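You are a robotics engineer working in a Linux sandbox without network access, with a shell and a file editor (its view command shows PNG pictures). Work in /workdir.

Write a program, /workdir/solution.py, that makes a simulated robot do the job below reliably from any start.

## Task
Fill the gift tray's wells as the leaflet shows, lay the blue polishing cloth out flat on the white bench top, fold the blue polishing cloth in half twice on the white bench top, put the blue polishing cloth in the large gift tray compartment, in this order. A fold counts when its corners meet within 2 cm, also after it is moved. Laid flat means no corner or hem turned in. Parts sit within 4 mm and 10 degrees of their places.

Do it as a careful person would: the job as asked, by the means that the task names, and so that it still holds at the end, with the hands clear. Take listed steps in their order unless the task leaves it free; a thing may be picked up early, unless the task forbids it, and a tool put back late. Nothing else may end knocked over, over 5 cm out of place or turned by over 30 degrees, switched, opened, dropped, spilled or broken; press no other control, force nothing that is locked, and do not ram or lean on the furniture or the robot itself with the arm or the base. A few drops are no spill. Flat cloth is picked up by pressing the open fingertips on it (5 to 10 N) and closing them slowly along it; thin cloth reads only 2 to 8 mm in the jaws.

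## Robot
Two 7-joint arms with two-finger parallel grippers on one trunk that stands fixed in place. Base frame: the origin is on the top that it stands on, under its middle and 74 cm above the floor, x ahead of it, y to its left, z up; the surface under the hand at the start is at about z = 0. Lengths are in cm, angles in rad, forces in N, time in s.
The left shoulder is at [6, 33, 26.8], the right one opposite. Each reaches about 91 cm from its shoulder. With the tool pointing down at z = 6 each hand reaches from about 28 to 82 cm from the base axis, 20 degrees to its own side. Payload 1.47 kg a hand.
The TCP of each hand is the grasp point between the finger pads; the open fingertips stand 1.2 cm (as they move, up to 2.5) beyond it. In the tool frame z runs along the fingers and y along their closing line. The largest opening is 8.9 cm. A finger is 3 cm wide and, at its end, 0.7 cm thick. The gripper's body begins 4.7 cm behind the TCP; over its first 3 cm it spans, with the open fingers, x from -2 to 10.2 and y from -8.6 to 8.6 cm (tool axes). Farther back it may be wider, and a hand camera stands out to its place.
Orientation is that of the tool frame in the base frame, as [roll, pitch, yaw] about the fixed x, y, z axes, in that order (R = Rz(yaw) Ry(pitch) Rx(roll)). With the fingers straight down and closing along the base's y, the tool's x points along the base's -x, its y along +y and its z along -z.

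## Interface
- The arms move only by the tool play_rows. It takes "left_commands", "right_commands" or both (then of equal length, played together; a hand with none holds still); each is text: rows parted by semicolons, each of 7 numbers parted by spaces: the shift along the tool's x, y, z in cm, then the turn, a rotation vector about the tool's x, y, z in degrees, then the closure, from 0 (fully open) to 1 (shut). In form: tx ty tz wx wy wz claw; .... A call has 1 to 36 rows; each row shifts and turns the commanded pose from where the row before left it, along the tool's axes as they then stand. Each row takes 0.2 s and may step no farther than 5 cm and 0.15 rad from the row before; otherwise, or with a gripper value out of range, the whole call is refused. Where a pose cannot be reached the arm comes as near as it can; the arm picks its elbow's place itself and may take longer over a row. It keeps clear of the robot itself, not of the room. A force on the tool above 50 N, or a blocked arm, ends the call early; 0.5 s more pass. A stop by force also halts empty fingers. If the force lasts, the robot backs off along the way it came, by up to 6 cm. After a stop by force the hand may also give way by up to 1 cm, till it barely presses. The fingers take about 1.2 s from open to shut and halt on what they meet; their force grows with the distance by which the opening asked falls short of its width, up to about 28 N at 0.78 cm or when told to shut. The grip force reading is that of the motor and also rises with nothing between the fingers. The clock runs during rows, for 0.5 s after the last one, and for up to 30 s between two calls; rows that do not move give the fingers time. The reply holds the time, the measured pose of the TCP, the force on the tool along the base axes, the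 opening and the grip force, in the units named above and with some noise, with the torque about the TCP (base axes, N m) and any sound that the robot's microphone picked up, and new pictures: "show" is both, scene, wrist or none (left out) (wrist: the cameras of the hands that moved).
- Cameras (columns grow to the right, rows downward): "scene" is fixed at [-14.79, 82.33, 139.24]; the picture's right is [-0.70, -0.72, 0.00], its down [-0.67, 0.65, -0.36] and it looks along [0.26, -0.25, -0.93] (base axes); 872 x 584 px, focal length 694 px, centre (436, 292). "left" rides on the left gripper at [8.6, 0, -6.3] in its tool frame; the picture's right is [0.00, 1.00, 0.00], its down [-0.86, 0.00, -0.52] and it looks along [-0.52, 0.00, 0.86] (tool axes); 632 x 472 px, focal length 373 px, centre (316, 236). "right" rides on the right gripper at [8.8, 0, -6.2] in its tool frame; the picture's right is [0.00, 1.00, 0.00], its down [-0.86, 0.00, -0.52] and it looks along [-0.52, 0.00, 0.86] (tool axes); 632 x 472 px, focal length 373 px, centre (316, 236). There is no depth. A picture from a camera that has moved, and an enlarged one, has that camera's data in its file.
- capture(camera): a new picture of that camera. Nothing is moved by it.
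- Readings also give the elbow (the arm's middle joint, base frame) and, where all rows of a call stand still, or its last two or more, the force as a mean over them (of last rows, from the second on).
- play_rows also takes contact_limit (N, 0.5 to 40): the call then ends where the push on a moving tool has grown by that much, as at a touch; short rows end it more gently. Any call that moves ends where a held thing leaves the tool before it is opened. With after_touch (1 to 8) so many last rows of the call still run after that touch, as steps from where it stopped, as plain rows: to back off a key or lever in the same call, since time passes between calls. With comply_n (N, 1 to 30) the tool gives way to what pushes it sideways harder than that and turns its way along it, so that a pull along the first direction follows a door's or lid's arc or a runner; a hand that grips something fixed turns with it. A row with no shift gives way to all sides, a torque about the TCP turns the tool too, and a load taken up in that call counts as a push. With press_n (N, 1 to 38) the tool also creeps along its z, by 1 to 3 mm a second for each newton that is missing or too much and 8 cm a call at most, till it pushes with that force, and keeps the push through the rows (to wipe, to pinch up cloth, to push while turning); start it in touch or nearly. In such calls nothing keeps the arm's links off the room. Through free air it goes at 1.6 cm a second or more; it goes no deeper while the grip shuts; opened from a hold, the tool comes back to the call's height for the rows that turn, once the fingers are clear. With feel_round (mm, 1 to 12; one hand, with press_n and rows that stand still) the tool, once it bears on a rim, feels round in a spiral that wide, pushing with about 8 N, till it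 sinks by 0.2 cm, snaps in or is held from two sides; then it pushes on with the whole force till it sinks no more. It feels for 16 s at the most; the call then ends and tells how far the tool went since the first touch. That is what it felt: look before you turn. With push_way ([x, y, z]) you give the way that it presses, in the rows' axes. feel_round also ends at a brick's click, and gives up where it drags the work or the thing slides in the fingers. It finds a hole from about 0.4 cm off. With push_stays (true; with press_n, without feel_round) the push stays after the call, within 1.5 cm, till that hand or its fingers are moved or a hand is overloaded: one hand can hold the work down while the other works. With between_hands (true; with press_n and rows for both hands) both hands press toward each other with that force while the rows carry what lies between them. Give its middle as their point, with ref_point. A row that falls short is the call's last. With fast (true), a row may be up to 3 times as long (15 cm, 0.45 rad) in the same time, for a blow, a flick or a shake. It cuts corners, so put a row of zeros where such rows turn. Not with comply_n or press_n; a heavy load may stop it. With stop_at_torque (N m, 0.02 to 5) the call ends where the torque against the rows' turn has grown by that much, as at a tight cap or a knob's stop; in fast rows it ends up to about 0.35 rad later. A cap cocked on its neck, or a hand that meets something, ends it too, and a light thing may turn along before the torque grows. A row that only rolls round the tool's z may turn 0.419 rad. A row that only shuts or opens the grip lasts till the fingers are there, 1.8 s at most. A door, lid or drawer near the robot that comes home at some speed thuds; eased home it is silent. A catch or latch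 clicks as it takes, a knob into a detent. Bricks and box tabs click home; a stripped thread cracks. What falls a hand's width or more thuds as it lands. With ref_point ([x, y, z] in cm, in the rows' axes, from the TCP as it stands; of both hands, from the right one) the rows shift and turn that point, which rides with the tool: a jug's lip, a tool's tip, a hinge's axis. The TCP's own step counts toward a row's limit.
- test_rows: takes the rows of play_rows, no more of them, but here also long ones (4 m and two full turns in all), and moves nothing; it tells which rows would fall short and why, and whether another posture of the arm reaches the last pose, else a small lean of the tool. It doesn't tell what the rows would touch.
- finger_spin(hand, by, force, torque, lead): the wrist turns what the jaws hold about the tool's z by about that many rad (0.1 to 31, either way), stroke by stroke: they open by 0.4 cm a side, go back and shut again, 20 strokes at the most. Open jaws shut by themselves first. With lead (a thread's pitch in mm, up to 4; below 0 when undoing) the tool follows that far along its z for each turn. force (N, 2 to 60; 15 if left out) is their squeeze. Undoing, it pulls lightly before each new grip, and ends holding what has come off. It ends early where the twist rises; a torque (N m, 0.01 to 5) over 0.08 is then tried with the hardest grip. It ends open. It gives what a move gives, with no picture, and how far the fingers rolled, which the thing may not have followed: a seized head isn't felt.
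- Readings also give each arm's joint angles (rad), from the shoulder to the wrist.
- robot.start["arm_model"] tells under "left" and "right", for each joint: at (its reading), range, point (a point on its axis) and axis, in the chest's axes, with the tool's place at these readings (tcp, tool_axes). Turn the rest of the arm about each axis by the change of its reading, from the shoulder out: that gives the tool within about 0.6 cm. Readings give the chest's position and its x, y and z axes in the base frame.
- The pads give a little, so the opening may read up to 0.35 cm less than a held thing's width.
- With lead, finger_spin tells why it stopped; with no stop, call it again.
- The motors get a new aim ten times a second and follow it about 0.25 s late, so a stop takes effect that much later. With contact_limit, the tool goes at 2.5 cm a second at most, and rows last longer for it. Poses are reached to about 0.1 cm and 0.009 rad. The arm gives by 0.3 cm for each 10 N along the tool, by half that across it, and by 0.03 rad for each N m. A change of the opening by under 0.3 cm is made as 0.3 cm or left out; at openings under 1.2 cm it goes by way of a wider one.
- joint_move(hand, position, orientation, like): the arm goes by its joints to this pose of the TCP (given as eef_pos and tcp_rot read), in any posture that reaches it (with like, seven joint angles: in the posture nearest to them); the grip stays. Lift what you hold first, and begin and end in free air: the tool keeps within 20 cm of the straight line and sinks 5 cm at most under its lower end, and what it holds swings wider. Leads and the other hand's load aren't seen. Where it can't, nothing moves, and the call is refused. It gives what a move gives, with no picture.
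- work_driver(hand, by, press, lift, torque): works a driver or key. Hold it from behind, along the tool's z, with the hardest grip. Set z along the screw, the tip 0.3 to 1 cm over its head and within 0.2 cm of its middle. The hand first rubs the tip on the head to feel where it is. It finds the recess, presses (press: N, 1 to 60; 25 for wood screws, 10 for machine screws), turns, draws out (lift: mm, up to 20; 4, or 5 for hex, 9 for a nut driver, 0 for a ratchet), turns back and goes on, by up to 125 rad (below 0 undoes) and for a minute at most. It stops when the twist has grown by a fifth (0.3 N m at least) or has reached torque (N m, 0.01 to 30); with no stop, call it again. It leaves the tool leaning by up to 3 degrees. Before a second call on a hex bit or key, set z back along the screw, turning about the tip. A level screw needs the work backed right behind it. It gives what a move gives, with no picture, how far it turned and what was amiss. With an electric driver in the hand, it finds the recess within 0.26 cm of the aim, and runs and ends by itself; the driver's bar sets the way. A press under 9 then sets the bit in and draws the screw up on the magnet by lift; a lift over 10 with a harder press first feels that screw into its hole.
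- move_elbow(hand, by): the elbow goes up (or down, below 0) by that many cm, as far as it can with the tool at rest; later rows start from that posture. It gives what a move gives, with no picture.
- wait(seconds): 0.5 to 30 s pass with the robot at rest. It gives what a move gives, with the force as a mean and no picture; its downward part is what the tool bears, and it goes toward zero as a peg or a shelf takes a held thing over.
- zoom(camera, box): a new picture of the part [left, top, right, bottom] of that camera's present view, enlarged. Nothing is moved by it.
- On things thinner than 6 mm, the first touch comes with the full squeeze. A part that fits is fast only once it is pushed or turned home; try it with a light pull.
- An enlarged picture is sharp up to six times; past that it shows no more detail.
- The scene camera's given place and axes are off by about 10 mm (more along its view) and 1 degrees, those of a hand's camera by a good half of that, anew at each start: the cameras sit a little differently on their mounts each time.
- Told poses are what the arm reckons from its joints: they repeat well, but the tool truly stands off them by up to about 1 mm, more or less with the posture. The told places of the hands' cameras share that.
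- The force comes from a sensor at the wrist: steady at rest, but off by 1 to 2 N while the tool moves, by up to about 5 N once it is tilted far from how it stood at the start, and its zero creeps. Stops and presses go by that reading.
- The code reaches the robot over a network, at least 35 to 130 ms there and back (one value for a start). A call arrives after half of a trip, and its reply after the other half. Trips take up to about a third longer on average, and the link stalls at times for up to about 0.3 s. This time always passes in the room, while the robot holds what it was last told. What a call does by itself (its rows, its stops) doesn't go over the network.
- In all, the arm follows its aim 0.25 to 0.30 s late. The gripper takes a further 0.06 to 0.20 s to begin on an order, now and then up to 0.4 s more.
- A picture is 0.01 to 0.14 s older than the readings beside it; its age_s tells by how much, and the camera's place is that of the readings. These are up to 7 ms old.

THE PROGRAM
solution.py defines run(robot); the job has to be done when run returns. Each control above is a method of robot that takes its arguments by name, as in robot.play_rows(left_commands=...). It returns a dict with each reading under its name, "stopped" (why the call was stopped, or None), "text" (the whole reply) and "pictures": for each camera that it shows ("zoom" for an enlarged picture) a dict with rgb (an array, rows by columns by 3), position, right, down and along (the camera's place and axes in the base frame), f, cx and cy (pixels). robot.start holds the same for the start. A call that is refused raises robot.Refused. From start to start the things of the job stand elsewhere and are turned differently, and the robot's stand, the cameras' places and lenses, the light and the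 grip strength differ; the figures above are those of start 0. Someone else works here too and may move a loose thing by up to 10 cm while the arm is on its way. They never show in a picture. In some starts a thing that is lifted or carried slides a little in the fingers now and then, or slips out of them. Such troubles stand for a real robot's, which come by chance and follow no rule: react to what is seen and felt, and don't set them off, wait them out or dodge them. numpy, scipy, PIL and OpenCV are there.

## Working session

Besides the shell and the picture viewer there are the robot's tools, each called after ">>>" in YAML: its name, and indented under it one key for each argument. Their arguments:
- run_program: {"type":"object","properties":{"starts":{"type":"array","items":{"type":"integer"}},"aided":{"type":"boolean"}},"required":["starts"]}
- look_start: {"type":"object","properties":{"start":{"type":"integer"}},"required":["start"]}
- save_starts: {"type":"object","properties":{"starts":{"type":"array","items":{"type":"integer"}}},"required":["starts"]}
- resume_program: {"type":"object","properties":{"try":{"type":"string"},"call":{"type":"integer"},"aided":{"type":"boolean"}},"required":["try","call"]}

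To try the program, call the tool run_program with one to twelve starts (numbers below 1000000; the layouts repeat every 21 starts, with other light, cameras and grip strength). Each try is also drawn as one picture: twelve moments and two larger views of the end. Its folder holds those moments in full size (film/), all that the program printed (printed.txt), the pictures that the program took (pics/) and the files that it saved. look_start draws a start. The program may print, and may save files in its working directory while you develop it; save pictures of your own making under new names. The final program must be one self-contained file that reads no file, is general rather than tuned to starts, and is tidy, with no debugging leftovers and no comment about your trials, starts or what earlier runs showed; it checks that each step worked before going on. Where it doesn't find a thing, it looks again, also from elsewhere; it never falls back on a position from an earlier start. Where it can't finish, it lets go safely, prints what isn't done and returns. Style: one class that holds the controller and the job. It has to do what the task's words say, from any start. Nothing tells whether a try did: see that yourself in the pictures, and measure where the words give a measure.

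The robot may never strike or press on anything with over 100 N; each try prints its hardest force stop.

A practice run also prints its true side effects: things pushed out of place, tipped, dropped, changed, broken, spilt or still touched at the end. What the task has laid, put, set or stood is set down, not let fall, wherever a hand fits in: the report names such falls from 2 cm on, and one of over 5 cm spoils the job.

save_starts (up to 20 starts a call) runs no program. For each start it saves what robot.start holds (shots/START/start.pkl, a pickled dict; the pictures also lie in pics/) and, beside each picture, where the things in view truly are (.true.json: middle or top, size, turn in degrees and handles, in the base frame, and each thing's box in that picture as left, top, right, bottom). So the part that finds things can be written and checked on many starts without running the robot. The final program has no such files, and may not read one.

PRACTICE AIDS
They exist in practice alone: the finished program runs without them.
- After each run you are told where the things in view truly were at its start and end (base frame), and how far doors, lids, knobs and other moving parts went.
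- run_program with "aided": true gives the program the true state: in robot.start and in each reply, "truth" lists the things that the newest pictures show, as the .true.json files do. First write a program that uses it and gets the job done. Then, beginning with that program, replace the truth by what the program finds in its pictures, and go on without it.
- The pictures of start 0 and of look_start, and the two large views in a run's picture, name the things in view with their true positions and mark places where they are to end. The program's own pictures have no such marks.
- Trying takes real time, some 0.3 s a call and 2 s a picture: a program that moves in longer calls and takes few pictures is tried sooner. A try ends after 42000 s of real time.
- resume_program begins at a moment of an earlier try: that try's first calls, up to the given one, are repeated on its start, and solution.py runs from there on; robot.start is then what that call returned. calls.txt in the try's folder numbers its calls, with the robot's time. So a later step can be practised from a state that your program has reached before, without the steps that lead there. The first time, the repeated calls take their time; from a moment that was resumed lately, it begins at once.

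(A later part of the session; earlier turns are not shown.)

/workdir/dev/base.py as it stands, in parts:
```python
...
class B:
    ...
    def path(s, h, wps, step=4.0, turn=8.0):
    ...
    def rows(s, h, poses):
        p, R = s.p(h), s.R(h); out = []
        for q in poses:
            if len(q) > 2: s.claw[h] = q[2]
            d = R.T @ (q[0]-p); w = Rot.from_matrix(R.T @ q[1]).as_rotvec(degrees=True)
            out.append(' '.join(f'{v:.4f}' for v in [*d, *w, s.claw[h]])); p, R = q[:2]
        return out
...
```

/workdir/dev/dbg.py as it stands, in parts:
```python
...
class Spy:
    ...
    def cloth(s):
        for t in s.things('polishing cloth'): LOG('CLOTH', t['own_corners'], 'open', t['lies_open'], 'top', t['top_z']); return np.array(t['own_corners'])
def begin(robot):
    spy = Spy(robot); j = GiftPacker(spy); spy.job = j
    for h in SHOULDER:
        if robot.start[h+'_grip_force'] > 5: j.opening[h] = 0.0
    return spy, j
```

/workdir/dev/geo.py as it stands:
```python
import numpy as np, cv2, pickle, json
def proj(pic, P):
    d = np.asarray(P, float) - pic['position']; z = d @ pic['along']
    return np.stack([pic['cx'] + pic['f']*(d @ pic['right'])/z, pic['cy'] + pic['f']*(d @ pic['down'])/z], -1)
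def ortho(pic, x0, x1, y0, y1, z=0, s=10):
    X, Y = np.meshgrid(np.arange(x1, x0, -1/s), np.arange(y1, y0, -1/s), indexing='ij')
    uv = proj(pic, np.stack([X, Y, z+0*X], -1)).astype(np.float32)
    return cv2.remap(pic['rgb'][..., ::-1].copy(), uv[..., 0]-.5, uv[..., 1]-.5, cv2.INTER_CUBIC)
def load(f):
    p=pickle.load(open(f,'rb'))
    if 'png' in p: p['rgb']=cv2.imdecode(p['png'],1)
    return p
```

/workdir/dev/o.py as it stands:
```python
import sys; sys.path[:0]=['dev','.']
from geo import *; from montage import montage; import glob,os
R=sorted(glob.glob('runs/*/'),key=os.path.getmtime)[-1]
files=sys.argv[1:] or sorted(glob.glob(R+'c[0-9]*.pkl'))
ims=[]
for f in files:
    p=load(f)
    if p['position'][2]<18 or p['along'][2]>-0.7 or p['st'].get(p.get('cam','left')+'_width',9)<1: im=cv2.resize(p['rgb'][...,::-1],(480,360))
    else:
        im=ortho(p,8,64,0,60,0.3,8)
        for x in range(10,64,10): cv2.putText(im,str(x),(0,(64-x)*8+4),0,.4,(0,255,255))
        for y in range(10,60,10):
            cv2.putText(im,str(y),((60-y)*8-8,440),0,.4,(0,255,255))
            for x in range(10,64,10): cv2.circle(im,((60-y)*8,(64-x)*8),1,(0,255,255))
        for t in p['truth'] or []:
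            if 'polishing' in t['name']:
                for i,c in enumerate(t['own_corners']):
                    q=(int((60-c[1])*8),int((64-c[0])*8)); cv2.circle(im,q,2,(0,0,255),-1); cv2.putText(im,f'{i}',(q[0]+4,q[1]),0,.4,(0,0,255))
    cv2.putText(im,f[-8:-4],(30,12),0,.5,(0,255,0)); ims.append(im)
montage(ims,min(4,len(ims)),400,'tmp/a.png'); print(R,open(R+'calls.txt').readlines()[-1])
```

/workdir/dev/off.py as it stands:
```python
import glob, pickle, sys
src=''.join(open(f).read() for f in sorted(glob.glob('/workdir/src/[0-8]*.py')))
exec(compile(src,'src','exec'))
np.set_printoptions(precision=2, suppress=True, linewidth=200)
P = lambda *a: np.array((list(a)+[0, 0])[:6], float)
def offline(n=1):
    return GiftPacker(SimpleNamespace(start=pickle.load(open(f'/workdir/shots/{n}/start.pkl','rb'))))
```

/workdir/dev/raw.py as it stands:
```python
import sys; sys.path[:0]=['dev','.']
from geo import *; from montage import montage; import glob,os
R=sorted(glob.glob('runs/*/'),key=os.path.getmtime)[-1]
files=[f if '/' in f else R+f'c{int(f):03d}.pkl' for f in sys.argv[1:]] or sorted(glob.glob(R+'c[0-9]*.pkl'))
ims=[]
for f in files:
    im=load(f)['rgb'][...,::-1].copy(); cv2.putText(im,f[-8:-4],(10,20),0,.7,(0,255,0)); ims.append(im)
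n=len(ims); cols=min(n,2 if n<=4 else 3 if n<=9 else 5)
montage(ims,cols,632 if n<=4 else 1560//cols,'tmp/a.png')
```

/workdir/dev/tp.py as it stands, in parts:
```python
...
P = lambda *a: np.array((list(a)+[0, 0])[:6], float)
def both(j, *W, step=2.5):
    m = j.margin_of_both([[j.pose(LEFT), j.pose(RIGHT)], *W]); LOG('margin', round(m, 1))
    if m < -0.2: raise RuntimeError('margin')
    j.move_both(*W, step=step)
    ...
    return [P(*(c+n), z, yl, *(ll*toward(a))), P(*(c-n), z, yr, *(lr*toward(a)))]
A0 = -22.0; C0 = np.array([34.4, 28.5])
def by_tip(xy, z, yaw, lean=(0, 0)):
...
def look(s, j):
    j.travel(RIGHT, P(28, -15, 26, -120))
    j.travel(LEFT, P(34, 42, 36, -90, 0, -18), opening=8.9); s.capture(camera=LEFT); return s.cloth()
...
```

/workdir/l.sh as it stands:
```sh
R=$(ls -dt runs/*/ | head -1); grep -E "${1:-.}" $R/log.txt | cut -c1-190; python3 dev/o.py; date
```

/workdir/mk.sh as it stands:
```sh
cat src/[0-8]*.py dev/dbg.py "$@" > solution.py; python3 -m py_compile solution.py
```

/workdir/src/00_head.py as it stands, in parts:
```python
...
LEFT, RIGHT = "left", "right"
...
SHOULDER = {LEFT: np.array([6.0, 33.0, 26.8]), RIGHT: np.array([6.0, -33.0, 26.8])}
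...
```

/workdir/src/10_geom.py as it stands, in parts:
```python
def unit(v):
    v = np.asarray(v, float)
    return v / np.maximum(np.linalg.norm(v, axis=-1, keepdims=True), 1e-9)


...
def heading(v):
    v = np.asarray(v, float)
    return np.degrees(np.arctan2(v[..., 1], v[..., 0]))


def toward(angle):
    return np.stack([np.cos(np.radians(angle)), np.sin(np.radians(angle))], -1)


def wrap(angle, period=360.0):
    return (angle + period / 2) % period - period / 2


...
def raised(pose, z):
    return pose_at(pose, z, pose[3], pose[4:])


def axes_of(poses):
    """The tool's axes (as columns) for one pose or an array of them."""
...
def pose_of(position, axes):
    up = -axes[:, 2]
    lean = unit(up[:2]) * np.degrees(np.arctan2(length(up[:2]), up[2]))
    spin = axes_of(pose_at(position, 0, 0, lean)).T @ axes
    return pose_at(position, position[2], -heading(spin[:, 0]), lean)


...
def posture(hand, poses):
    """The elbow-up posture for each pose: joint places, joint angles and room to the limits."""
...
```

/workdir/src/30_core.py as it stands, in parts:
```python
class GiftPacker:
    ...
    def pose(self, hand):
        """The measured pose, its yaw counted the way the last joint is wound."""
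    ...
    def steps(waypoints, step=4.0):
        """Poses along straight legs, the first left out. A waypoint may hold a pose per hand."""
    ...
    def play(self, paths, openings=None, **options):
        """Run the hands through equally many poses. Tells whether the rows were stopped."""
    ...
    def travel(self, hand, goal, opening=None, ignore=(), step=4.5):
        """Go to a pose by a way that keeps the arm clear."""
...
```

```bash
cd /workdir && cat tab.py; python3 tab.py | cut -c1-250
```

```text
import json,glob,pickle,numpy as np
for s in list(range(23)):
    T={}
    for c in ['scene','left','right']:
        for t in json.load(open(f'shots/{s}/pics/000_{c}.true.json'))['things']:
            T[(t['name'],tuple(t.get('centre',t.get('top'))))]=t
    d=pickle.load(open(f'shots/{s}/start.pkl','rb'))
    out=[]
    for (n,p),t in sorted(T.items()):
        if n.startswith('large'): continue
        out.append(f"{n.split()[-1][:5]} {p[0]:.0f},{p[1]:.0f}"+(f"/{t['yaw']:.0f}" if n in('gift tray','brooch mount','white bench top') else ''))
    print(s,'|'.join(out))
    print('    L',np.round(d['left_eef_pos']),'R',np.round(d['right_eef_pos']),'cam',np.round(d['pictures']['scene']['position']),[ (round(p['f']),p['rgb'].shape[1]) for p in d['pictures'].values()])
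0 cloth 20,45|mount 10,95/-62|tray 23,80/-88|ring 30,63|ring 46,44|pot 29,32|phial 34,46|thimb 37,26|top 30,19/-90|t-shi 20,-7
    L [ 7. 73. 30.] R [32.  5. 31.] cam [-15.  82. 139.] [(694, 872), (373, 632), (373, 632)]
1 cloth 20,45|mount 18,94/-98|tray 14,76/-89|ring 28,58|ring 31,48|pot 35,42|phial 38,50|thimb 28,28|top 30,19/-90|t-shi 20,-7
    L [ 7. 73. 34.] R [32.  2. 25.] cam [-10.   1.  77.] [(408, 872), (373, 632), (373, 632)]
2 cloth 20,45|mount 17,94/-89|tray 17,79/-90|ring 32,61|ring 36,51|pot 34,42|phial 25,64|thimb 42,33|top 30,19/-90|t-shi 20,-7
    L [ 7. 73. 35.] R [32.  2. 30.] cam [-21.  82. 139.] [(699, 872), (373, 632), (373, 632)]
3 cloth 20,45|mount 4,95/-110|tray 25,80/-92|ring 35,64|ring 38,52|pot 28,32|phial 28,53|thimb 38,28|top 30,19/-90|t-shi 20,-7
    L [ 7. 73. 33.] R [32.  0. 28.] cam [  0.  72. 111.] [(531, 872), (373, 632), (373, 632)]
4 cloth 20,45|mount 10,96/-82|tray 17,80/-86|ring 28,64|ring 32,54|pot 45,34|phial 38,56|thimb 27,23|top 30,19/-90|t-shi 20,-7
    L [ 7. 73. 35.] R [32.  6. 28.] cam [-9.  1. 78.] [(327, 872), (373, 632), (373, 632)]
5 cloth 20,45|mount 21,93/-80|tray 14,74/-96|ring 33,43|ring 37,65|pot 43,32|phial 36,50|thimb 40,37|top 30,19/-90|t-shi 20,-7
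    L [ 7. 73. 35.] R [32.  3. 27.] cam [ -5.  73. 108.] [(458, 872), (373, 632), (373, 632)]
6 cloth 20,45|mount 3,91/-71|tray 14,67/-78|leafl 51,69|ring 37,63|ring 37,53|pot 44,41|phial 31,51|thimb 31,27|top 30,19/-90|t-shi 20,-7
    L [42. 48. 31.] R [32.  1. 29.] cam [ -1.  81. 105.] [(591, 872), (373, 632), (373, 632)]
7 cloth 20,45|mount 5,96/-58|tray 21,80/-89|ring 31,58|ring 35,51|pot 44,35|phial 38,60|thimb 34,27|top 30,19/-90|t-shi 20,-7
    L [ 7. 73. 32.] R [32.  1. 30.] cam [-10.   1.  77.] [(378, 872), (373, 632), (373, 632)]
8 cloth 20,45|mount 14,96/-99|tray 14,80/-94|ring 26,55|ring 37,64|pot 32,32|phial 35,48|thimb 39,30|top 30,19/-90|t-shi 20,-7
    L [ 7. 73. 30.] R [32.  3. 26.] cam [-16.  72. 144.] [(688, 872), (373, 632), (373, 632)]
9 cloth 20,45|mount 25,98/-74|tray 15,74/-75|ring 31,50|ring 38,65|pot 38,43|phial 50,45|thimb 34,34|top 30,19/-90|t-shi 20,-7
    L [ 7. 73. 31.] R [32.  2. 30.] cam [-15.  71. 144.] [(733, 872), (373, 632), (373, 632)]
10 cloth 20,45|mount 13,97/-71|tray 25,80/-89|ring 32,56|ring 33,41|pot 45,37|phial 39,61|thimb 41,29|top 30,19/-90|t-shi 20,-7
    L [ 7. 73. 31.] R [32.  5. 24.] cam [-10.   1.  77.] [(373, 872), (373, 632), (373, 632)]
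11 cloth 20,45|mount 25,95/-101|tray 15,78/-91|ring 27,54|ring 36,70|pot 29,33|phial 35,63|top 30,19/-90|t-shi 20,-7
    L [ 7. 73. 25.] R [32.  4. 25.] cam [-9.  1. 77.] [(417, 872), (373, 632), (373, 632)]
12 cloth 20,45|mount 22,87/-58|tray 15,70/-89|ring 29,54|ring 46,39|pot 37,44|phial 39,61|thimb 34,31|top 30,19/-90|t-shi 20,-7
    L [ 7. 73. 35.] R [32.  2. 24.] cam [-10.   1.  77.] [(350, 872), (373, 632), (373, 632)]
13 cloth 20,45|mount 12,96/-85|tray 23,80/-95|ring 29,58|ring 35,65|pot 43,39|phial 43,45|thimb 32,25|top 30,19/-90|t-shi 20,-7
    L [ 7. 73. 31.] R [32.  2. 26.] cam [ -0.  68. 109.] [(484, 872), (373, 632), (373, 632)]
14 cloth 20,45|mount 4,87/-104|tray 15,71/-92|ring 36,49|ring 36,67|pot 30,32|phial 36,58|thimb 30,24|top 30,19/-90|t-shi 20,-7
    L [ 7. 73. 28.] R [39.  2. 32.] cam [-9.  1. 77.] [(393, 872), (373, 632), (373, 632)]
15 cloth 20,45|mount 9,94/-89|tray 16,70/-87|ring 34,51|ring 38,70|pot 26,32|phial 38,59|thimb 36,45|top 30,19/-90|t-shi 20,-7
    L [ 7. 73. 32.] R [32.  4. 26.] cam [-10.   1.  77.] [(381, 872), (373, 632), (373, 632)]
16 cloth 20,45|mount 20,88/-129|tray 16,73/-93|ring 26,58|ring 37,50|pot 29,51|phial 38,60|thimb 35,40|top 30,19/-90|t-shi 20,-7
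    L [ 7. 73. 34.] R [32.  0. 28.] cam [-10.   1.  77.] [(405, 872), (373, 632), (373, 632)]
17 cloth 20,45|mount 26,94/-112|tray 16,77/-93|ring 31,57|ring 46,46|pot 38,44|phial 39,60|thimb 33,25|top 30,19/-90|t-shi 20,-7
    L [ 7. 73. 31.] R [32.  6. 25.] cam [ -4.  66. 109.] [(572, 872), (373, 632), (373, 632)]
18 cloth 20,45|mount 14,90/-102|tray 15,69/-81|ring 36,69|ring 48,38|pot 39,44|phial 30,50|thimb 38,27|top 30,19/-90|t-shi 20,-7
    L [ 7. 73. 31.] R [39.  3. 34.] cam [-9.  1. 77.] [(382, 872), (373, 632), (373, 632)]
19 cloth 20,45|mount 20,96/-92|tray 14,78/-82|ring 33,50|ring 40,67|pot 34,43|phial 32,59|thimb 39,34
    L [ 7. 73. 32.] R [39.  7. 32.] cam [ -5.  72. 109.] [(451, 872), (373, 632), (373, 632)]
20 cloth 20,45|mount 22,90/-82|tray 17,71/-91|ring 38,68|ring 45,39|pot 34,41|phial 32,54|thimb 30,32|top 30,19/-90|t-shi 20,-7
    L [ 7. 73. 31.] R [39.  0. 34.] cam [ -3.  69. 110.] [(477, 872), (373, 632), (373, 632)]
21 cloth 20,45|mount 10,95/-62|tray 23,80/-88|ring 30,63|ring 46,44|pot 29,32|phial 34,46|thimb 37,26|top 30,19/-90|t-shi 20,-7
    L [ 7. 73. 35.] R [39.  6. 33.] cam [-9.  1. 77.] [(375, 872), (373, 632), (373, 632)]
22 cloth 20,45|mount 18,94/-98|tray 14,76/-89|ring 28,58|ring 31,48|pot 35,42|phial 38,50|thimb 28,28|top 30,19/-90|t-shi 20,-7
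    L [ 7. 73. 29.] R [39.  4. 34.] cam [ -3.  69. 113.] [(433, 872), (373, 632), (373, 632)]
```

```bash
cd /workdir && sed -i 's/^A0 = -22.0; C0 = np.array(\[34.4, 28.5\])/A0 = -25.0; C0 = np.array([34.5, 25.5])/' dev/tp.py && cat > dev/e17.py <<'EOF'
def run(robot):
    s, j = begin(robot); C = s.cloth()[:, :2]
    a = heading(C[1]-C[3]); pl = C[3]+3.0*toward(a); pr = C[1]-5*toward(a)
    L = P(*pl, 3.4, a-90); R = P(*pr, 3.4, a-90)
    j.travel(LEFT, raised(L, 6), opening=1.5); j.travel(RIGHT, raised(R, 6), opening=1.5)
    both(j, [L, R])
    j.play({LEFT: j.steps([L, raised(L, 1.8)], 0.3), RIGHT: j.steps([R, raised(R, 1.8)], 0.3)}, contact_limit=3)
    L, R = j.pose(LEFT), j.pose(RIGHT); b = A0-45
    L2 = P(*(C0-17.3*toward(b)), L[2], b-90); R2 = P(*(C0+15.3*toward(b)), R[2], b-90)
    k = np.r_[0, 0, 0, np.linspace(0, 1, 10)]
    j.play({LEFT: L+np.outer(k, L2-L), RIGHT: R+np.outer(k, R2-R)}, press_n=3.5)
    both(j, [raised(j.pose(h), 5) for h in SHOULDER])
    look(s, j)
EOF
sh mk.sh dev/tp.py dev/e17.py
```

```text
(no output)
```

>>> resume_program:
  try: "027_start1"
  call: 256
  aided: true

```text
start 1: the program crashed; ended at 496 s after 2 calls; force stops 0; side effects: none; picture: runs/028_start1/film.png
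truly, at the start (base frame, cm): gift tray middle [14.2, 76.0, 1.1], turned -89.0 degrees; napkin ring middle [31.1, 48.4, 1.4], turned -72.0 degrees; thimble middle [28.2, 27.5, 1.4], turned -91.0 degrees; napkin ring middle [27.9, 58.0, 1.4], turned -84.0 degrees; pill pot middle [35.2, 41.5, 1.6], turned -100.0 degrees; polish phial middle [37.7, 49.7, 2.6], turned -80.0 degrees; brooch mount middle [17.9, 93.6, 1.3], turned -98.0 degrees; blue polishing cloth middle [19.5, 44.7, 1.6], its own corners [[13.6, 49.4, 0.1], [9.6, 43.4, 1.0], [29.2, 41.0, 0.1], [22.7, 53.4, 0.1]], 26% lying open; white bench top top [29.6, 19.2, 0.0], turned -90.0 degrees; large gift tray compartment top [8.0, 75.9, 0.4], turned -89.0 degrees; yellow t-shirt middle [19.9, -7.1, 3.2], its own corners (two of the hem, then the upper outer ends) [[12.0, -7.5, 0.1], [19.2, -6.7, 0.1], [24.8, -16.9, 0.1], [14.4, 0.6, 0.1]], the middle of its top edge [28.3, -9.3, 0.5], 20% lying open
truly, at the end (base frame, cm): gift tray middle [14.2, 76.0, 1.1], turned -89.0 degrees; napkin ring middle [20.9, 69.7, 1.9], turned -52.0 degrees; polish phial middle [26.9, 76.1, 3.1], turned -49.0 degrees; brooch mount middle [27.1, 69.8, 1.8], turned 91.0 degrees; blue polishing cloth middle [33.2, 31.9, 0.2], its own corners [[50.7, 41.1, 0.9], [42.2, 13.7, 0.2], [15.6, 21.9, 0.1], [26.4, 46.9, 0.3]], 90% lying open; white bench top top [29.6, 19.2, 0.0], turned -90.0 degrees; yellow t-shirt middle [19.9, -7.1, 3.2], its own corners (two of the hem, then the upper outer ends) [[12.0, -7.5, 0.1], [19.2, -6.7, 0.1], [24.8, -16.9, 0.1], [14.4, 0.6, 0.1]], the middle of its top edge [28.3, -9.3, 0.5], 20% lying open; leaflet middle [52.2, 75.8, 13.3], turned -93.0 degrees
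Traceback (most recent call last):
  File "solution.py", line 394, in run
    j.travel(LEFT, raised(L, 6), opening=1.5); j.travel(RIGHT, raised(R, 6), opening=1.5)
                                               ~~~~~~~~^^^^^^^^^^^^^^^^^^^^^^^^^^^^^^^^^^
  File "solution.py", line 304, in travel
    return self.follow({hand: self.steps(way, step)}, opening)
           ~~~~~~~~~~~^^^^^^^^^^^^^^^^^^^^^^^^^^^^^^^^^^^^^^^^
  File "solution.py", line 254, in follow
    raise RuntimeError(self.now["stopped"])
RuntimeError: stopped in row 17 (right hand): the arm was blocked; the commanded pose is now the measured one
```

```bash
cd /workdir && sh l.sh; python3 dev/raw.py
```

```text
CLOTH [[50.7, 41.1, 0.9], [42.2, 13.7, 0.2], [15.6, 21.9, 0.1], [26.4, 46.9, 0.3]] open 0.9 top 3.1
#1 [3s t=491] travel l [  27.8   44.1    6.1 -154.5   -0.1    0. ] z=6.07 F=[ 0.2  0.2 -0.3] w=1.44 g=0.0 q3,7=-0.1,0.0
#2 [8s t=496] travel r [  38.4   18.3    6.  -154.2    0.7    0.2] z=5.97 F=[0.  0.  0.1] w=1.44 g=0.0 q3,7=0.4,0.8
    !! the right forearm leant on something, up to 18 N
    !! stopped in row 17 (right hand): the arm was blocked; the commanded pose is now the measured one
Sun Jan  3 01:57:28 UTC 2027Traceback (most recent call last):
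  File "/workdir/dev/o.py", line 20, in <module>
    montage(ims,min(4,len(ims)),400,'tmp/a.png'); print(R,open(R+'calls.txt').readlines()[-1])
    ~~~~~~~^^^^^^^^^^^^^^^^^^^^^^^^^^^^^^^^^^^^^
  File "/workdir/montage.py", line 9, in montage
    h=max(i.shape[0] for i in ims)
ValueError: max() iterable argument is empty
Traceback (most recent call last):
  File "/workdir/dev/raw.py", line 9, in <module>
    montage(ims,cols,632 if n<=4 else 1560//cols,'tmp/a.png')
    ~~~~~~~^^^^^^^^^^^^^^^^^^^^^^^^^^^^^^^^^^^^^^^^^^^^^^^^^^
  File "/workdir/montage.py", line 9, in montage
    h=max(i.shape[0] for i in ims)
ValueError: max() iterable argument is empty
```

View /workdir/tmp/a.png

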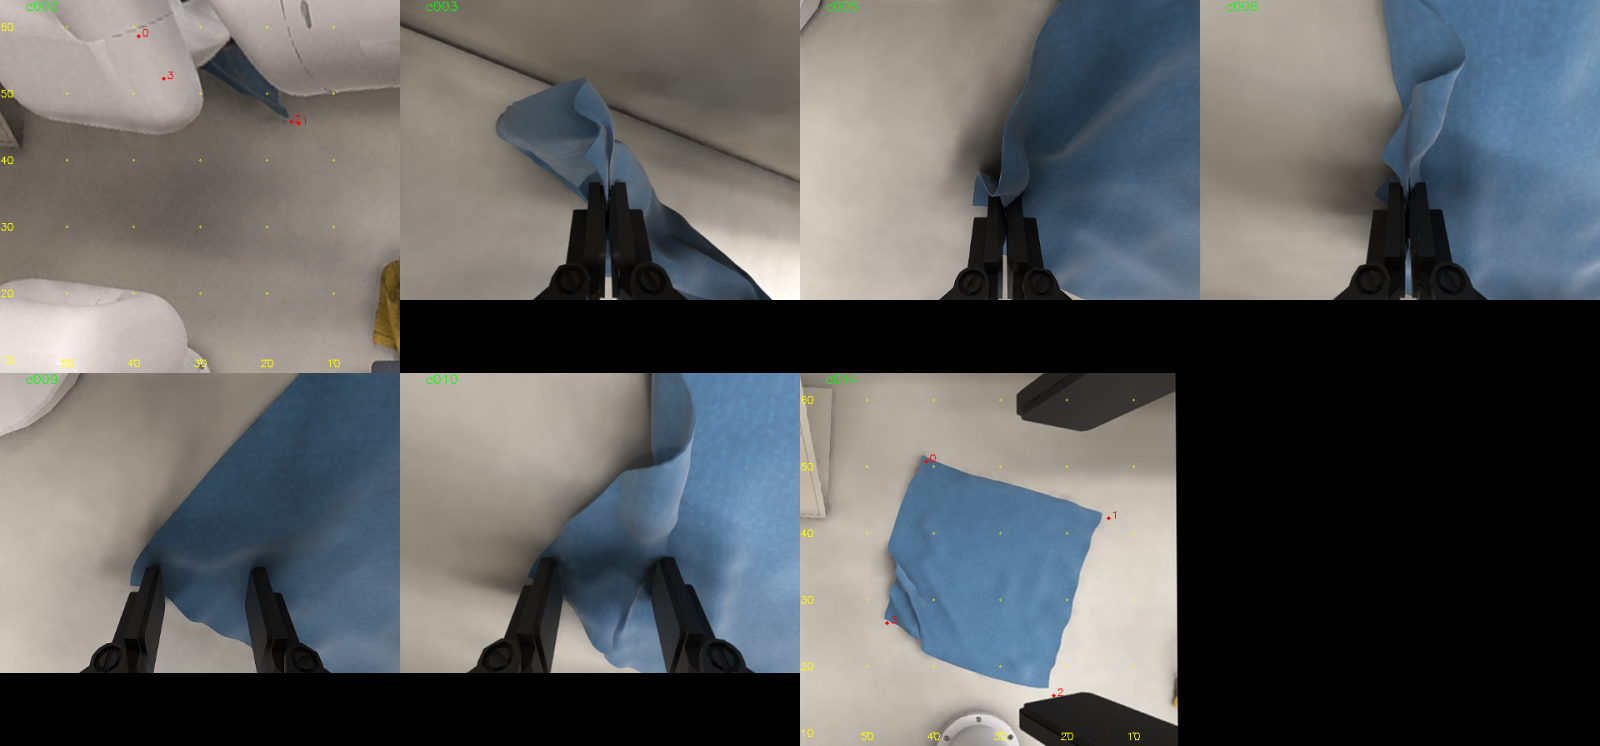

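```bash
cd /workdir && cat > tmp/t.py <<'EOF'
import sys; sys.path[:0]=['dev']
from off import *
j=offline(); seen=set(); rows=[]
for f in sorted(glob.glob('runs/*/c*.pkl')):
    p=pickle.load(open(f,'rb'))
    if 'st' not in p: continue
    j.now=p['st']
    for h in SHOULDER:
        q=j.pose(h); key=(h,*np.round(q/3),round(j.now[h+'_joint angles'][2],1))
        if key in seen: continue
        seen.add(key)
        a=posture(h,q[None]); ax=unit(a.wrist[0]-SHOULDER[h]); e0=a.elbow[0]-SHOULDER[h]; e1=np.array(j.now[h+'_elbow'])-SHOULDER[h]
        e0-=ax*(e0@ax); e1-=ax*(e1@ax)
        rows.append((h,f[5:8],np.round(q).astype(int),np.array(j.now[h+'_joint angles']),round(np.degrees(np.arctan2(np.cross(e0,e1)@ax,e0@e1))),np.round(j.now[h+'_elbow']-a.elbow[0],1)))
for r in sorted(rows,key=lambda r:r[0]):
    if r[1]>'009': print(*r)
print(pickle.load(open('shots/1/start.pkl','rb'))['arm_model']['right'])
EOF
python3 tmp/t.py
```

```text
left 010 [  30   19    3 -375    0    0] [ 1.   -0.18 -0.54  2.94 -0.27  0.37 -2.68] -5 [ 1.4  2.4 -0.2]
left 010 [ 32  34  40 -15   0   0] [-1.03 -0.88  0.5   2.12  0.4   1.82  2.29] 45 [  6.7 -17.6  -3.8]
left 010 [ 32  49   3 -15   0   0] [-1.19 -0.12  0.68  2.83  0.18  0.41  2.2 ] 5 [ 1.3 -2.  -0.1]
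left 010 [ 33  36  30 -90   0 -10] [-0.59 -0.84  0.44  2.47  0.15  1.41  1.27] 28 [  1.5 -12.9  -2.1]
left 011 [  36   23    3 -145    0    0] [-0.43 -0.04  0.78  2.79  0.07  0.38  0.88] 2 [-0.2 -0.9 -0.1]
left 011 [  46   24    3 -120    0    0] [-0.4   0.23  0.59  2.47 -0.26  0.5   1.46] -8 [ 0.8  3.8 -0.2]
left 011 [  54   24    3 -100    0    0] [-0.26  0.42  0.44  2.16 -0.31  0.62  1.8 ] -12 [ 0.9  4.9 -0.5]
left 011 [ 38  38  30 -80   0   0] [-0.54 -0.55  0.3   2.31  0.16  1.37  1.43] 12 [ 1.2 -5.4 -0.4]
left 012 [  30   36   40 -180    0    0] [-0.21 -0.76  0.04  2.18  0.03  1.72 -0.17] 3 [ 0.2 -1.3  0. ]
left 012 [  32   47    3 -180    0    0] [-0.51 -0.12  0.01  2.87 -0.    0.39 -0.49] 0 [ 0.1 -0.  -0. ]
left 012 [ 33  31  30 -90   0 -10] [-0.74 -0.95  0.63  2.42  0.33  1.51  1.23] 44 [  0.9 -19.9  -5.2]
left 013 [  33   48    6 -100    0    0] [-0.76 -0.22  0.28  2.84  0.12  0.52  0.81] 3 [ 0.9 -1.5 -0. ]
left 013 [  30   48   19 -100    0    0] [-0.77 -0.65  0.21  2.71  0.14  1.07  0.73] 8 [ 2.2 -3.4 -0.2]
left 013 [  45   41    9 -100    0    0] [-0.75  0.01  0.56  2.48  0.    0.66  1.2 ] 0 [0.  0.1 0. ]
left 013 [ 36  38  32 -90   0   0] [-0.69 -0.67  0.37  2.32  0.23  1.45  1.16] 19 [ 2.5 -8.5 -1. ]
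left 014 [ 30  45  42 -60 -12  22] [-0.63 -0.62 -0.14  2.08  0.35  1.76  1.4 ] -9 [-2.7  2.6 -0.2]
left 014 [ 25  22  42 -45 -14  14] [-0.69 -1.23  0.27  2.29  0.64  1.92  2.04] 61 [  2.5 -27.   -3.6]
left 014 [ 40  42  22 -70 -17  47] [-0.61 -0.18 -0.13  2.41  0.78  1.4   0.85] -2 [-0.5  0.5  0. ]
left 014 [ 29  31  22 -43 -33  31] [-0.76 -1.39  0.03  3.12  0.84  1.43  1.5 ] 3 [ 1.  -1.1 -0.1]
left 014 [  45   38   20 -200    0    0] [-0.28 -0.23  0.14  2.37  0.03  1.   -0.5 ] 2 [ 0.1 -0.9 -0. ]
left 014 [  47   39   19 -249    7  -20] [-0.19 -0.05  0.21  2.21 -0.37  1.14 -1.01] 1 [ 0.  -0.3 -0. ]
left 014 [  30   62   25 -290   -4  -10] [-0.3  -0.52 -0.48  2.45 -0.36  1.03 -2.5 ] -16 [-5.3  5.5 -0.9]
left 014 [  12   82   20 -265    0    0] [-0.53  0.18 -0.96  1.99  0.17  1.05 -3.05] 10 [ 3.9 -0.3 -0.3]
left 015 [  28   44   26 -100    0    0] [-0.69 -0.85  0.16  2.62  0.13  1.36  0.79] 10 [ 2.4 -4.2 -0.3]
left 015 [  52   39    3 -100    0    0] [-0.59  0.35  0.44  2.25 -0.28  0.59  1.45] -10 [-0.6  4.4 -0.4]
left 015 [ 36  36  32 -90   0 -10] [-0.63 -0.72  0.46  2.34  0.14  1.42  1.3 ] 26 [  1.3 -11.6  -1.8]
left 018 [ 34  38  32 -90  -1 -10] [-0.66 -0.79  0.43  2.39  0.14  1.43  1.21] 27 [  2.3 -12.   -1.9]
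left 018 [  32   26    3 -113    0    0] [-0.42 -0.25  0.81  2.95  0.46  0.39  1.11] 10 [-1.4 -5.  -0.5]
left 018 [  26   43   31 -101    0    0] [-0.66 -0.9   0.13  2.5   0.1   1.54  0.81] 10 [ 2.4 -4.3 -0.2]
left 018 [  49   35    3 -100   -9    3] [-0.53  0.21  0.45  2.53 -0.07  0.26  1.37] -7 [-0.2  3.2 -0.2]
left 018 [ 34  40  36 -90   0 -10] [-0.71 -0.74  0.39  2.26  0.1   1.52  1.16] 25 [  2.8 -10.8  -1.5]
left 019 [  37   43    3 -160    0    0] [-0.45 -0.01  0.13  2.76 -0.02  0.38  0.04] 0 [ 0.1  0.  -0. ]
left 024 [  49   33   26 -157  -42   17] [ 0.14 -0.56 -0.17  2.74  0.77  0.3  -0.3 ] -6 [-0.2  2.8 -0.2]
left 024 [  27   42    3 -157    0    0] [-0.43 -0.35  0.05  3.09  0.05  0.4  -0.03] 1 [ 0.2 -0.4  0. ]
left 024 [  27   44    3 -157    0    0] [-0.48 -0.32  0.01  3.09  0.01  0.38 -0.1 ] 0 [ 0.1 -0.   0.1]
left 024 [ 34  42  36 -90   0 -18] [-0.77 -0.78  0.45  2.29  0.03  1.45  1.15] 30 [  3.1 -12.7  -2.1]
left 025 [  36   45    3 -160    0    0] [-0.47 -0.04  0.1   2.77 -0.01  0.41 -0.02] 0 [ 0.1 -0.1  0. ]
left 025 [  38   42    3 -158    0    0] [-0.39 -0.02  0.12  2.75  0.    0.41  0.11] 0 [ 0.1 -0.  -0. ]
left 025 [  35   45    3 -158    0    0] [-0.42 -0.08  0.03  2.82  0.01  0.39 -0.02] 0 [ 0.1 -0.  -0. ]
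left 027 [  50   35   26 -157  -39   16] [ 0.12 -0.46 -0.21  2.65  0.69  0.36 -0.28] -6 [-0.4  2.8 -0.2]
left 027 [ 34  42  36 -90   0 -18] [-0.69 -0.76  0.41  2.3  -0.01  1.45  1.21] 27 [  2.5 -11.7  -1.7]
right 012 [  30    0   25 -270    0  -55] [-0.14 -0.72  0.67  2.72  1.56  1.17  1.22] -30 [-7.5 12.4 -3.1]
right 012 [  30  -20   25 -280   -3  -20] [-0.36 -0.99  0.43  2.69  0.72  1.42  1.51] -29 [-0.8 14.6 -2.5]
right 013 [30 13 21 76  0  0] [ 3.06 -0.79 -1.61  1.81 -0.81  1.37 -2.84] 51 [16.4 -5.7 -7.3]
right 013 [30 13 19 76  0  0] [ 3.07 -0.8  -1.64  1.84 -0.83  1.33 -2.83] 51 [16.5 -6.1 -7.6]
right 013 [29 14 24 78 -1 -3] [ 3.06 -0.74 -1.57  1.8  -0.78  1.36 -2.85] 49 [16.1 -4.7 -6.6]
right 013 [ 38   8   9  81 -26   5] [ 3.05 -0.83 -1.8   2.09 -1.42  1.28 -2.62] 46 [15.9 -8.2 -7.7]
right 015 [ 30  20   3 -97   0   0] [ 0.96  0.64  0.21  1.78 -0.18  0.74 -0.18] 8 [ 2.6 -1.3 -0.3]
right 015 [  23   16   26 -100    0    0] [ 0.94  0.14  0.31  1.79 -0.04  1.22 -0.13] 3 [ 1.1 -0.4 -0. ]
right 015 [  47   11    3 -100  -30    5] [ 0.95  0.62 -0.03  1.85 -0.87  0.6   0.24] -1 [-0.4  0.3 -0. ]
right 018 [  40   10    3 -100    0    0] [ 0.7   0.55  0.21  1.9  -0.16  0.7  -0.39] 7 [ 2.1 -1.7 -0.2]
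right 018 [  20   23   31 -100    0    0] [ 1.04  0.39  0.4   1.32 -0.15  1.46  0.03] 11 [ 2.6 -0.5 -0.2]
right 018 [  42   15    3 -100  -19    7] [ 0.9   0.67  0.14  1.71 -0.63  0.79  0.07] 6 [ 1.7 -1.  -0.1]
right 018 [  28  -15   26 -120    0    0] [ 0.53 -0.68  0.12  2.53  0.08  1.28 -0.44] -6 [-1.7  2.2 -0.1]
right 019 [ 29  23   3 -53   0  -1] [ 0.89  0.73  0.35  1.65 -0.33  0.81 -0.84] 15 [ 4.6 -1.9 -0.6]
right 020 [ 28  22   4 -53   0   0] [ 0.88  0.67  0.36  1.71 -0.32  0.81 -0.83] 15 [ 4.6 -1.9 -0.6]
right 021 [ 29  23   6 -53   0   0] [ 0.88  0.69  0.37  1.61 -0.31  0.9  -0.85] 15 [ 4.5 -1.8 -0.7]
right 022 [ 28  23   4 -53   0   0] [ 0.87  0.72  0.39  1.66 -0.34  0.83 -0.81] 16 [ 5.  -2.  -0.7]
right 022 [27 23  3 -8  0  0] [ 0.77  0.78  0.55  1.62 -0.5   0.89 -1.49] 24 [ 7.2 -2.7 -1.5]
right 022 [ 27  23   3 -98   0   0] [ 0.99  0.68  0.27  1.68 -0.24  0.81 -0.07] 11 [ 3.5 -1.3 -0.4]
right 023 [ 31  24   3 -58   0   0] [ 0.89  0.79  0.34  1.55 -0.31  0.86 -0.78] 16 [ 4.4 -1.9 -0.6]
right 024 [ 32  25   3 -58   0   0] [ 0.89  0.82  0.34  1.49 -0.32  0.89 -0.8 ] 16 [ 4.2 -1.9 -0.6]
right 024 [ 41  15  25 -67 -41  17] [ 1.07  0.41  0.17  1.58 -0.89  1.33 -0.44] 4 [ 1.3 -0.4 -0.1]
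right 024 [ 20  24   3 -67   0   0] [ 1.01  0.68  0.37  1.73 -0.34  0.8  -0.43] 15 [ 5.  -1.2 -0.6]
right 024 [ 18  23   2 -67   0   0] [ 1.02  0.66  0.38  1.79 -0.34  0.75 -0.4 ] 15 [ 5.2 -1.2 -0.7]
right 025 [ 29  23   3 -56   0   0] [ 0.89  0.73  0.36  1.64 -0.32  0.83 -0.79] 15 [ 4.6 -1.9 -0.6]
right 025 [ 28  22   3 -56   0   0] [ 0.89  0.71  0.36  1.68 -0.32  0.81 -0.77] 15 [ 4.7 -1.9 -0.6]
right 025 [ 27  24   3 -56   0   0] [ 0.91  0.73  0.37  1.64 -0.33  0.83 -0.75] 16 [ 4.9 -1.8 -0.7]
right 025 [ 25  25   3 -56   0   0] [ 0.94  0.75  0.39  1.61 -0.35  0.85 -0.7 ] 17 [ 5.1 -1.7 -0.7]
right 026 [ 28  26   3 -65   0   0] [ 0.94  0.81  0.36  1.52 -0.33  0.87 -0.61] 17 [ 4.6 -1.8 -0.6]
right 027 [ 43  18  25 -67 -53  22] [ 1.2   0.58  0.09  1.43 -1.06  1.43 -0.36] 3 [ 0.8 -0.3 -0. ]
right 027 [  28  -15   26 -120    0    0] [ 0.49 -0.68  0.15  2.53  0.1   1.29 -0.47] -7 [-2.1  2.8 -0.1]
{'at': [0.84247, -0.12881, 0.08587, 2.10731, 0.01326, 1.16029, -2.21831], 'range': [[-3.05433, 3.05433], [-2.02458, 2.05949], [-3.05433, 3.05433], [-0.05236, 3.15905], [-3.05433, 3.05433], [-1.65806, 3.10669], [-3.05433, 3.05433]], 'point': [[6.0, -33.0, 0.0], [6.0, -33.0, 0.0], [3.49, -35.81, 29.06], [6.61, -31.64, 29.73], [27.37, -4.06, 23.25], [27.37, -4.06, 23.25], [31.96, 2.02, 13.57]], 'axis': [[0.0, 0.0, 1.0], [-0.7463, 0.6656, 0.0], [-0.0855, -0.0959, 0.9917], [-0.8002, 0.5997, -0.011], [0.5539, 0.7318, -0.397], [-0.797, 0.6039, 0.0012], [0.0004, 0.0025, -1.0]], 'slides': [False, False, False, False, False, False, False], 'tcp': [31.97, 2.06, -1.41], 'tool_axes': [[-1.0, 0.0009, -0.0004], [0.0009, 1.0, 0.0025], [0.0004, 0.0025, -1.0]]}
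```

```bash
cd /workdir && cat > tmp/t2.py <<'EOF'
import sys; sys.path[:0]=['dev']
from off import *
M=pickle.load(open('shots/1/start.pkl','rb'))['arm_model']
def fk(m,q):
    R=np.eye(3); t=np.zeros(3); P=[];A=[]
    for p,a,d in zip(np.array(m['point']),np.array(m['axis']),q-np.array(m['at'])):
        P.append(R@p+t); A.append(R@a); r=Rotation.from_rotvec(a*d).as_matrix(); t=t+R@(p-r@p); R=R@r
    return np.array(P),np.array(A),R@m['tcp']+t, R@np.array(m['tool_axes']).T
for h in SHOULDER: print(h,*fk(M[h],np.zeros(7)),sep='\n')
seen=set(); D=[]
for f in sorted(glob.glob('runs/0[12]*/c*.pkl')):
    p=pickle.load(open(f,'rb'))
    if 'st' not in p: continue
    for h in SHOULDER:
        q=np.array(p['st'][h+'_joint angles']); key=(h,*np.round(q*5))
        if key in seen or abs(q[6])>2.4: continue
        seen.add(key); Pp,A,x,_=fk(M[h],q); J=np.c_[np.cross(A,x-Pp),A*20].T; n=np.linalg.svd(J)[2][-1]; n*=np.sign(n[2]); D.append((h,f[5:8],q,n))
Q=np.array([d[2] for d in D]); N=np.array([d[3] for d in D])
mid=np.mean(M['left']['range'],1)
def res(x):
    w=np.r_[x[0],x[1],1,1,x[2],x[3],x[4]]; return (N*w*(Q-mid)).sum(1)/(N*N*w).sum(1)
r=least_squares(res,np.ones(5),loss='cauchy',f_scale=0.02); print(r.x)
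for d,e,e1 in zip(D,r.fun,res(np.ones(5))): print(d[:2],d[2],round(e,2),round(e1,2))
EOF
python3 tmp/t2.py
```

```text
left
[[ 6.   33.    0.  ]
 [ 6.   33.    0.  ]
 [ 6.   33.   29.3 ]
 [11.25 33.   29.31]
 [ 3.5  33.   63.57]
 [ 3.5  33.   63.57]
 [-4.1  33.01 73.27]]
[[ 0.  0. -1.]
 [-0.  1.  0.]
 [ 0.  0. -1.]
 [-0.  1. -0.]
 [ 0. -0. -1.]
 [ 0.  1. -0.]
 [ 0. -0. -1.]]
[-4.1  33.01 88.25]
[[-1. -0. -0.]
 [ 0. -1.  0.]
 [-0.  0.  1.]]
right
[[  6.   -33.     0.  ]
 [  6.   -33.     0.  ]
 [  6.   -33.    29.3 ]
 [ 11.25 -33.    29.3 ]
 [  3.49 -33.    63.56]
 [  3.49 -33.    63.56]
 [ -4.11 -33.    73.25]]
[[ 0.  0.  1.]
 [-0.  1.  0.]
 [-0. -0.  1.]
 [-0.  1.  0.]
 [ 0. -0.  1.]
 [-0.  1.  0.]
 [ 0. -0.  1.]]
[ -4.1  -33.    88.23]
[[-1.  0.  0.]
 [-0. -1. -0.]
 [ 0. -0.  1.]]
[ 0.26 -0.89  0.28  0.08  0.31]
('left', '010') [-1.03 -0.88  0.5   2.12  0.4   1.82  2.29] -1.02 0.41
('left', '010') [-1.19 -0.12  0.68  2.83  0.18  0.41  2.2 ] 0.88 0.88
('left', '010') [-0.59 -0.84  0.44  2.47  0.15  1.41  1.27] -0.16 0.31
('left', '011') [-0.43 -0.04  0.78  2.79  0.07  0.38  0.88] 0.96 0.79
('left', '011') [-0.4   0.23  0.59  2.47 -0.26  0.5   1.46] 1.01 1.08
('left', '011') [-0.26  0.42  0.44  2.16 -0.31  0.62  1.8 ] 0.89 1.13
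('left', '011') [-0.54 -0.55  0.3   2.31  0.16  1.37  1.43] 0.16 0.24
('left', '012') [-0.21 -0.76  0.04  2.18  0.03  1.72 -0.17] 0.17 0.28
('right', '012') [-0.14 -0.72  0.67  2.72  1.56  1.17  1.22] 0.86 1.16
('left', '012') [-0.51 -0.12  0.01  2.87 -0.    0.39 -0.49] 0.19 0.42
('right', '012') [-0.36 -0.99  0.43  2.69  0.72  1.42  1.51] -0.4 0.52
('left', '012') [-0.74 -0.95  0.63  2.42  0.33  1.51  1.23] -0.81 0.66
('left', '013') [-0.78 -0.09  0.29  2.82  0.06  0.39  0.85] 0.49 0.64
('left', '013') [-0.76 -0.22  0.28  2.84  0.12  0.52  0.81] 0.42 0.52
('left', '013') [-0.77 -0.65  0.21  2.71  0.14  1.07  0.73] 0.24 0.45
('left', '013') [-0.75  0.01  0.56  2.48  0.    0.66  1.2 ] 0.85 0.94
('left', '013') [-0.69 -0.67  0.37  2.32  0.23  1.45  1.16] 0.21 0.49
('left', '014') [-0.63 -0.62 -0.14  2.08  0.35  1.76  1.4 ] -0.06 0.12
('left', '014') [-0.69 -1.23  0.27  2.29  0.64  1.92  2.04] -1.38 0.37
('left', '014') [-0.61 -0.18 -0.13  2.41  0.78  1.4   0.85] 0.03 0.39
('left', '014') [-0.76 -1.39  0.03  3.12  0.84  1.43  1.5 ] 0.0 0.43
('left', '014') [-0.28 -0.23  0.14  2.37  0.03  1.   -0.5 ] 0.28 0.38
('left', '014') [-0.19 -0.05  0.21  2.21 -0.37  1.14 -1.01] 0.3 0.29
('right', '015') [ 0.96  0.64  0.21  1.78 -0.18  0.74 -0.18] -0.08 -0.3
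('left', '015') [-0.69 -0.85  0.16  2.62  0.13  1.36  0.79] 0.09 0.35
('right', '015') [ 0.94  0.14  0.31  1.79 -0.04  1.22 -0.13] 0.09 -0.41
('left', '015') [-0.59  0.35  0.44  2.25 -0.28  0.59  1.45] 0.91 1.17
('right', '015') [ 0.95  0.62 -0.03  1.85 -0.87  0.6   0.24] -0.08 -0.12
('right', '018') [ 0.7   0.55  0.21  1.9  -0.16  0.7  -0.39] -0.05 -0.28
('left', '018') [-0.42 -0.25  0.81  2.95  0.46  0.39  1.11] 0.81 0.56
('left', '018') [-0.66 -0.9   0.13  2.5   0.1   1.54  0.81] 0.03 0.29
('right', '018') [ 1.04  0.39  0.4   1.32 -0.15  1.46  0.03] 0.21 -0.16
('left', '018') [-0.53  0.21  0.45  2.53 -0.07  0.26  1.37] 0.96 1.07
('right', '018') [ 0.9   0.67  0.14  1.71 -0.63  0.79  0.07] 0.03 -0.01
('left', '018') [-0.71 -0.74  0.39  2.26  0.1   1.52  1.16] 0.05 0.4
('right', '018') [ 0.53 -0.68  0.12  2.53  0.08  1.28 -0.44] -0.02 -0.07
('left', '019') [-0.45 -0.01  0.13  2.76 -0.02  0.38  0.04] 0.28 0.41
('right', '019') [ 0.89  0.73  0.35  1.65 -0.33  0.81 -0.84] -0.04 -0.22
('right', '020') [ 0.88  0.67  0.36  1.71 -0.32  0.81 -0.83] -0.02 -0.23
('right', '021') [ 0.88  0.69  0.37  1.61 -0.31  0.9  -0.85] 0.01 -0.19
('right', '022') [ 0.77  0.78  0.55  1.62 -0.5   0.89 -1.49] 0.06 -0.03
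('right', '022') [ 0.99  0.68  0.27  1.68 -0.24  0.81 -0.07] 0.0 -0.17
('right', '024') [ 0.89  0.82  0.34  1.49 -0.32  0.89 -0.8 ] -0.02 -0.15
('left', '024') [ 0.14 -0.56 -0.17  2.74  0.77  0.3  -0.3 ] 0.0 0.21
('right', '024') [ 1.07  0.41  0.17  1.58 -0.89  1.33 -0.44] 0.01 -0.19
('left', '024') [-0.43 -0.35  0.05  3.09  0.05  0.4  -0.03] 0.14 0.24
('right', '024') [ 1.01  0.68  0.37  1.73 -0.34  0.8  -0.43] 0.02 -0.16
('left', '024') [-0.77 -0.78  0.45  2.29  0.03  1.45  1.15] -0.0 0.41
('left', '025') [-0.45 -0.04  0.1   2.77  0.01  0.4   0.01] 0.24 0.39
('right', '025') [ 0.91  0.73  0.37  1.64 -0.33  0.83 -0.75] -0.01 -0.18
('left', '025') [-0.39 -0.02  0.12  2.75  0.    0.41  0.11] 0.24 0.35
('right', '025') [ 0.94  0.75  0.39  1.61 -0.35  0.85 -0.7 ] 0.02 -0.13
('left', '027') [ 0.12 -0.46 -0.21  2.65  0.69  0.36 -0.28] -0.08 0.12
('right', '027') [ 1.2   0.58  0.09  1.43 -1.06  1.43 -0.36] -0.01 -0.04
('right', '027') [ 0.98  0.71  0.38  1.68 -0.34  0.82 -0.46] 0.04 -0.11
('left', '027') [-0.42 -0.29 -0.04  3.07 -0.03  0.36 -0.04] 0.05 0.17
('left', '027') [-0.69 -0.76  0.41  2.3  -0.01  1.45  1.21] -0.03 0.3
('right', '027') [ 0.49 -0.68  0.15  2.53  0.1   1.29 -0.47] 0.02 0.01
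```

```bash
cd /workdir && cat >> tmp/t2.py <<'EOF'
print('----')
for h in SHOULDER:
    I=[i for i,d in enumerate(D) if d[0]==h and d[1]>='015']
    print(h,np.round((N[I]*(Q[I]-np.array(M[h]['at']))).sum(1),2))
    A=np.c_[N[I]]; b=(N[I]*Q[I]).sum(1); x=np.linalg.lstsq(A,b,rcond=1e-2)[0]; print(x,np.round(b-A@x,2))
def integrate(h,q,goal):
    Pp,A,x,R=fk(M[h],q); start=pose_of(x+[0,0,26.8],R); start[3]=goal[3]+wrap(start[3]-goal[3])
    for p in np.linspace(start,goal,60):
        for _ in range(2):
            Pp,A,x,R=fk(M[h],q); J=np.c_[np.cross(A,x-Pp),A*20].T
            q=q+np.linalg.pinv(J)@np.r_[p[:3]-[0,0,26.8]-x,20*Rotation.from_matrix(axes_of(p)@R.T).as_rotvec()]
    return q
print(integrate(RIGHT,np.array([ 0.87,0.72,0.39,1.66,-0.34,0.83,-0.81]),P(27,23,3,-8)),'0.77  0.78  0.55  1.62 -0.5   0.89 -1.49')
print(integrate(RIGHT,np.array([ 0.53,-0.68,0.12,2.53,0.08,1.28,-0.44]),P(29,23,3,-53)),'0.89  0.73  0.35  1.65 -0.33  0.81 -0.84')
print(integrate(LEFT,np.array([-0.71,-0.74,0.39,2.26,0.1,1.52,1.16]),P(37,43,3,-160)),'-0.45 -0.01  0.13  2.76 -0.02  0.38  0.04')
EOF
python3 tmp/t2.py | sed -n '/----/,$p'; cat runs/028_start1/calls.txt | tail -3
```

```text
----
left [-0.02 -0.19  0.22 -0.08 -0.37 -0.07 -0.61  0.07  0.19  0.02 -0.56 -0.63 -0.16  0.04 -0.1 ]
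[ 1.24 -2.08  2.11 -0.75 -2.7   3.13 -2.  ] [-0.01  0.17 -0.06 -0.03  0.22 -0.   -0.2   0.02  0.21  0.11 -0.17 -0.23 -0.08  0.15  0.07]
right [ 0.83  0.29  0.76  0.86  0.65  0.93 -0.36  0.86  0.84  0.84  0.96  0.92  0.87  0.45  0.92  0.88  0.92  0.5   0.96 -0.29]
[ 0.4   0.36 -0.08 -0.15 -0.95  0.96 -1.7 ] [-0.03 -0.06 -0.01  0.02  0.09  0.11 -0.03 -0.06 -0.05 -0.03  0.02  0.05 -0.04 -0.05  0.02 -0.02  0.01 -0.03  0.05  0.05]
[ 0.77  0.76  0.53  1.66 -0.48  0.86 -1.49] 0.77  0.78  0.55  1.62 -0.5   0.89 -1.49
[ 0.9   0.73  0.35  1.63 -0.31  0.83 -0.84] 0.89  0.73  0.35  1.65 -0.33  0.81 -0.84
[-0.51 -0.03  0.2   2.77  0.01  0.4   0.03] -0.45 -0.01  0.13  2.76 -0.02  0.38  0.04
256 488.1 s capture
257 491.3 s play_rows
258 496.1 s play_rows
```

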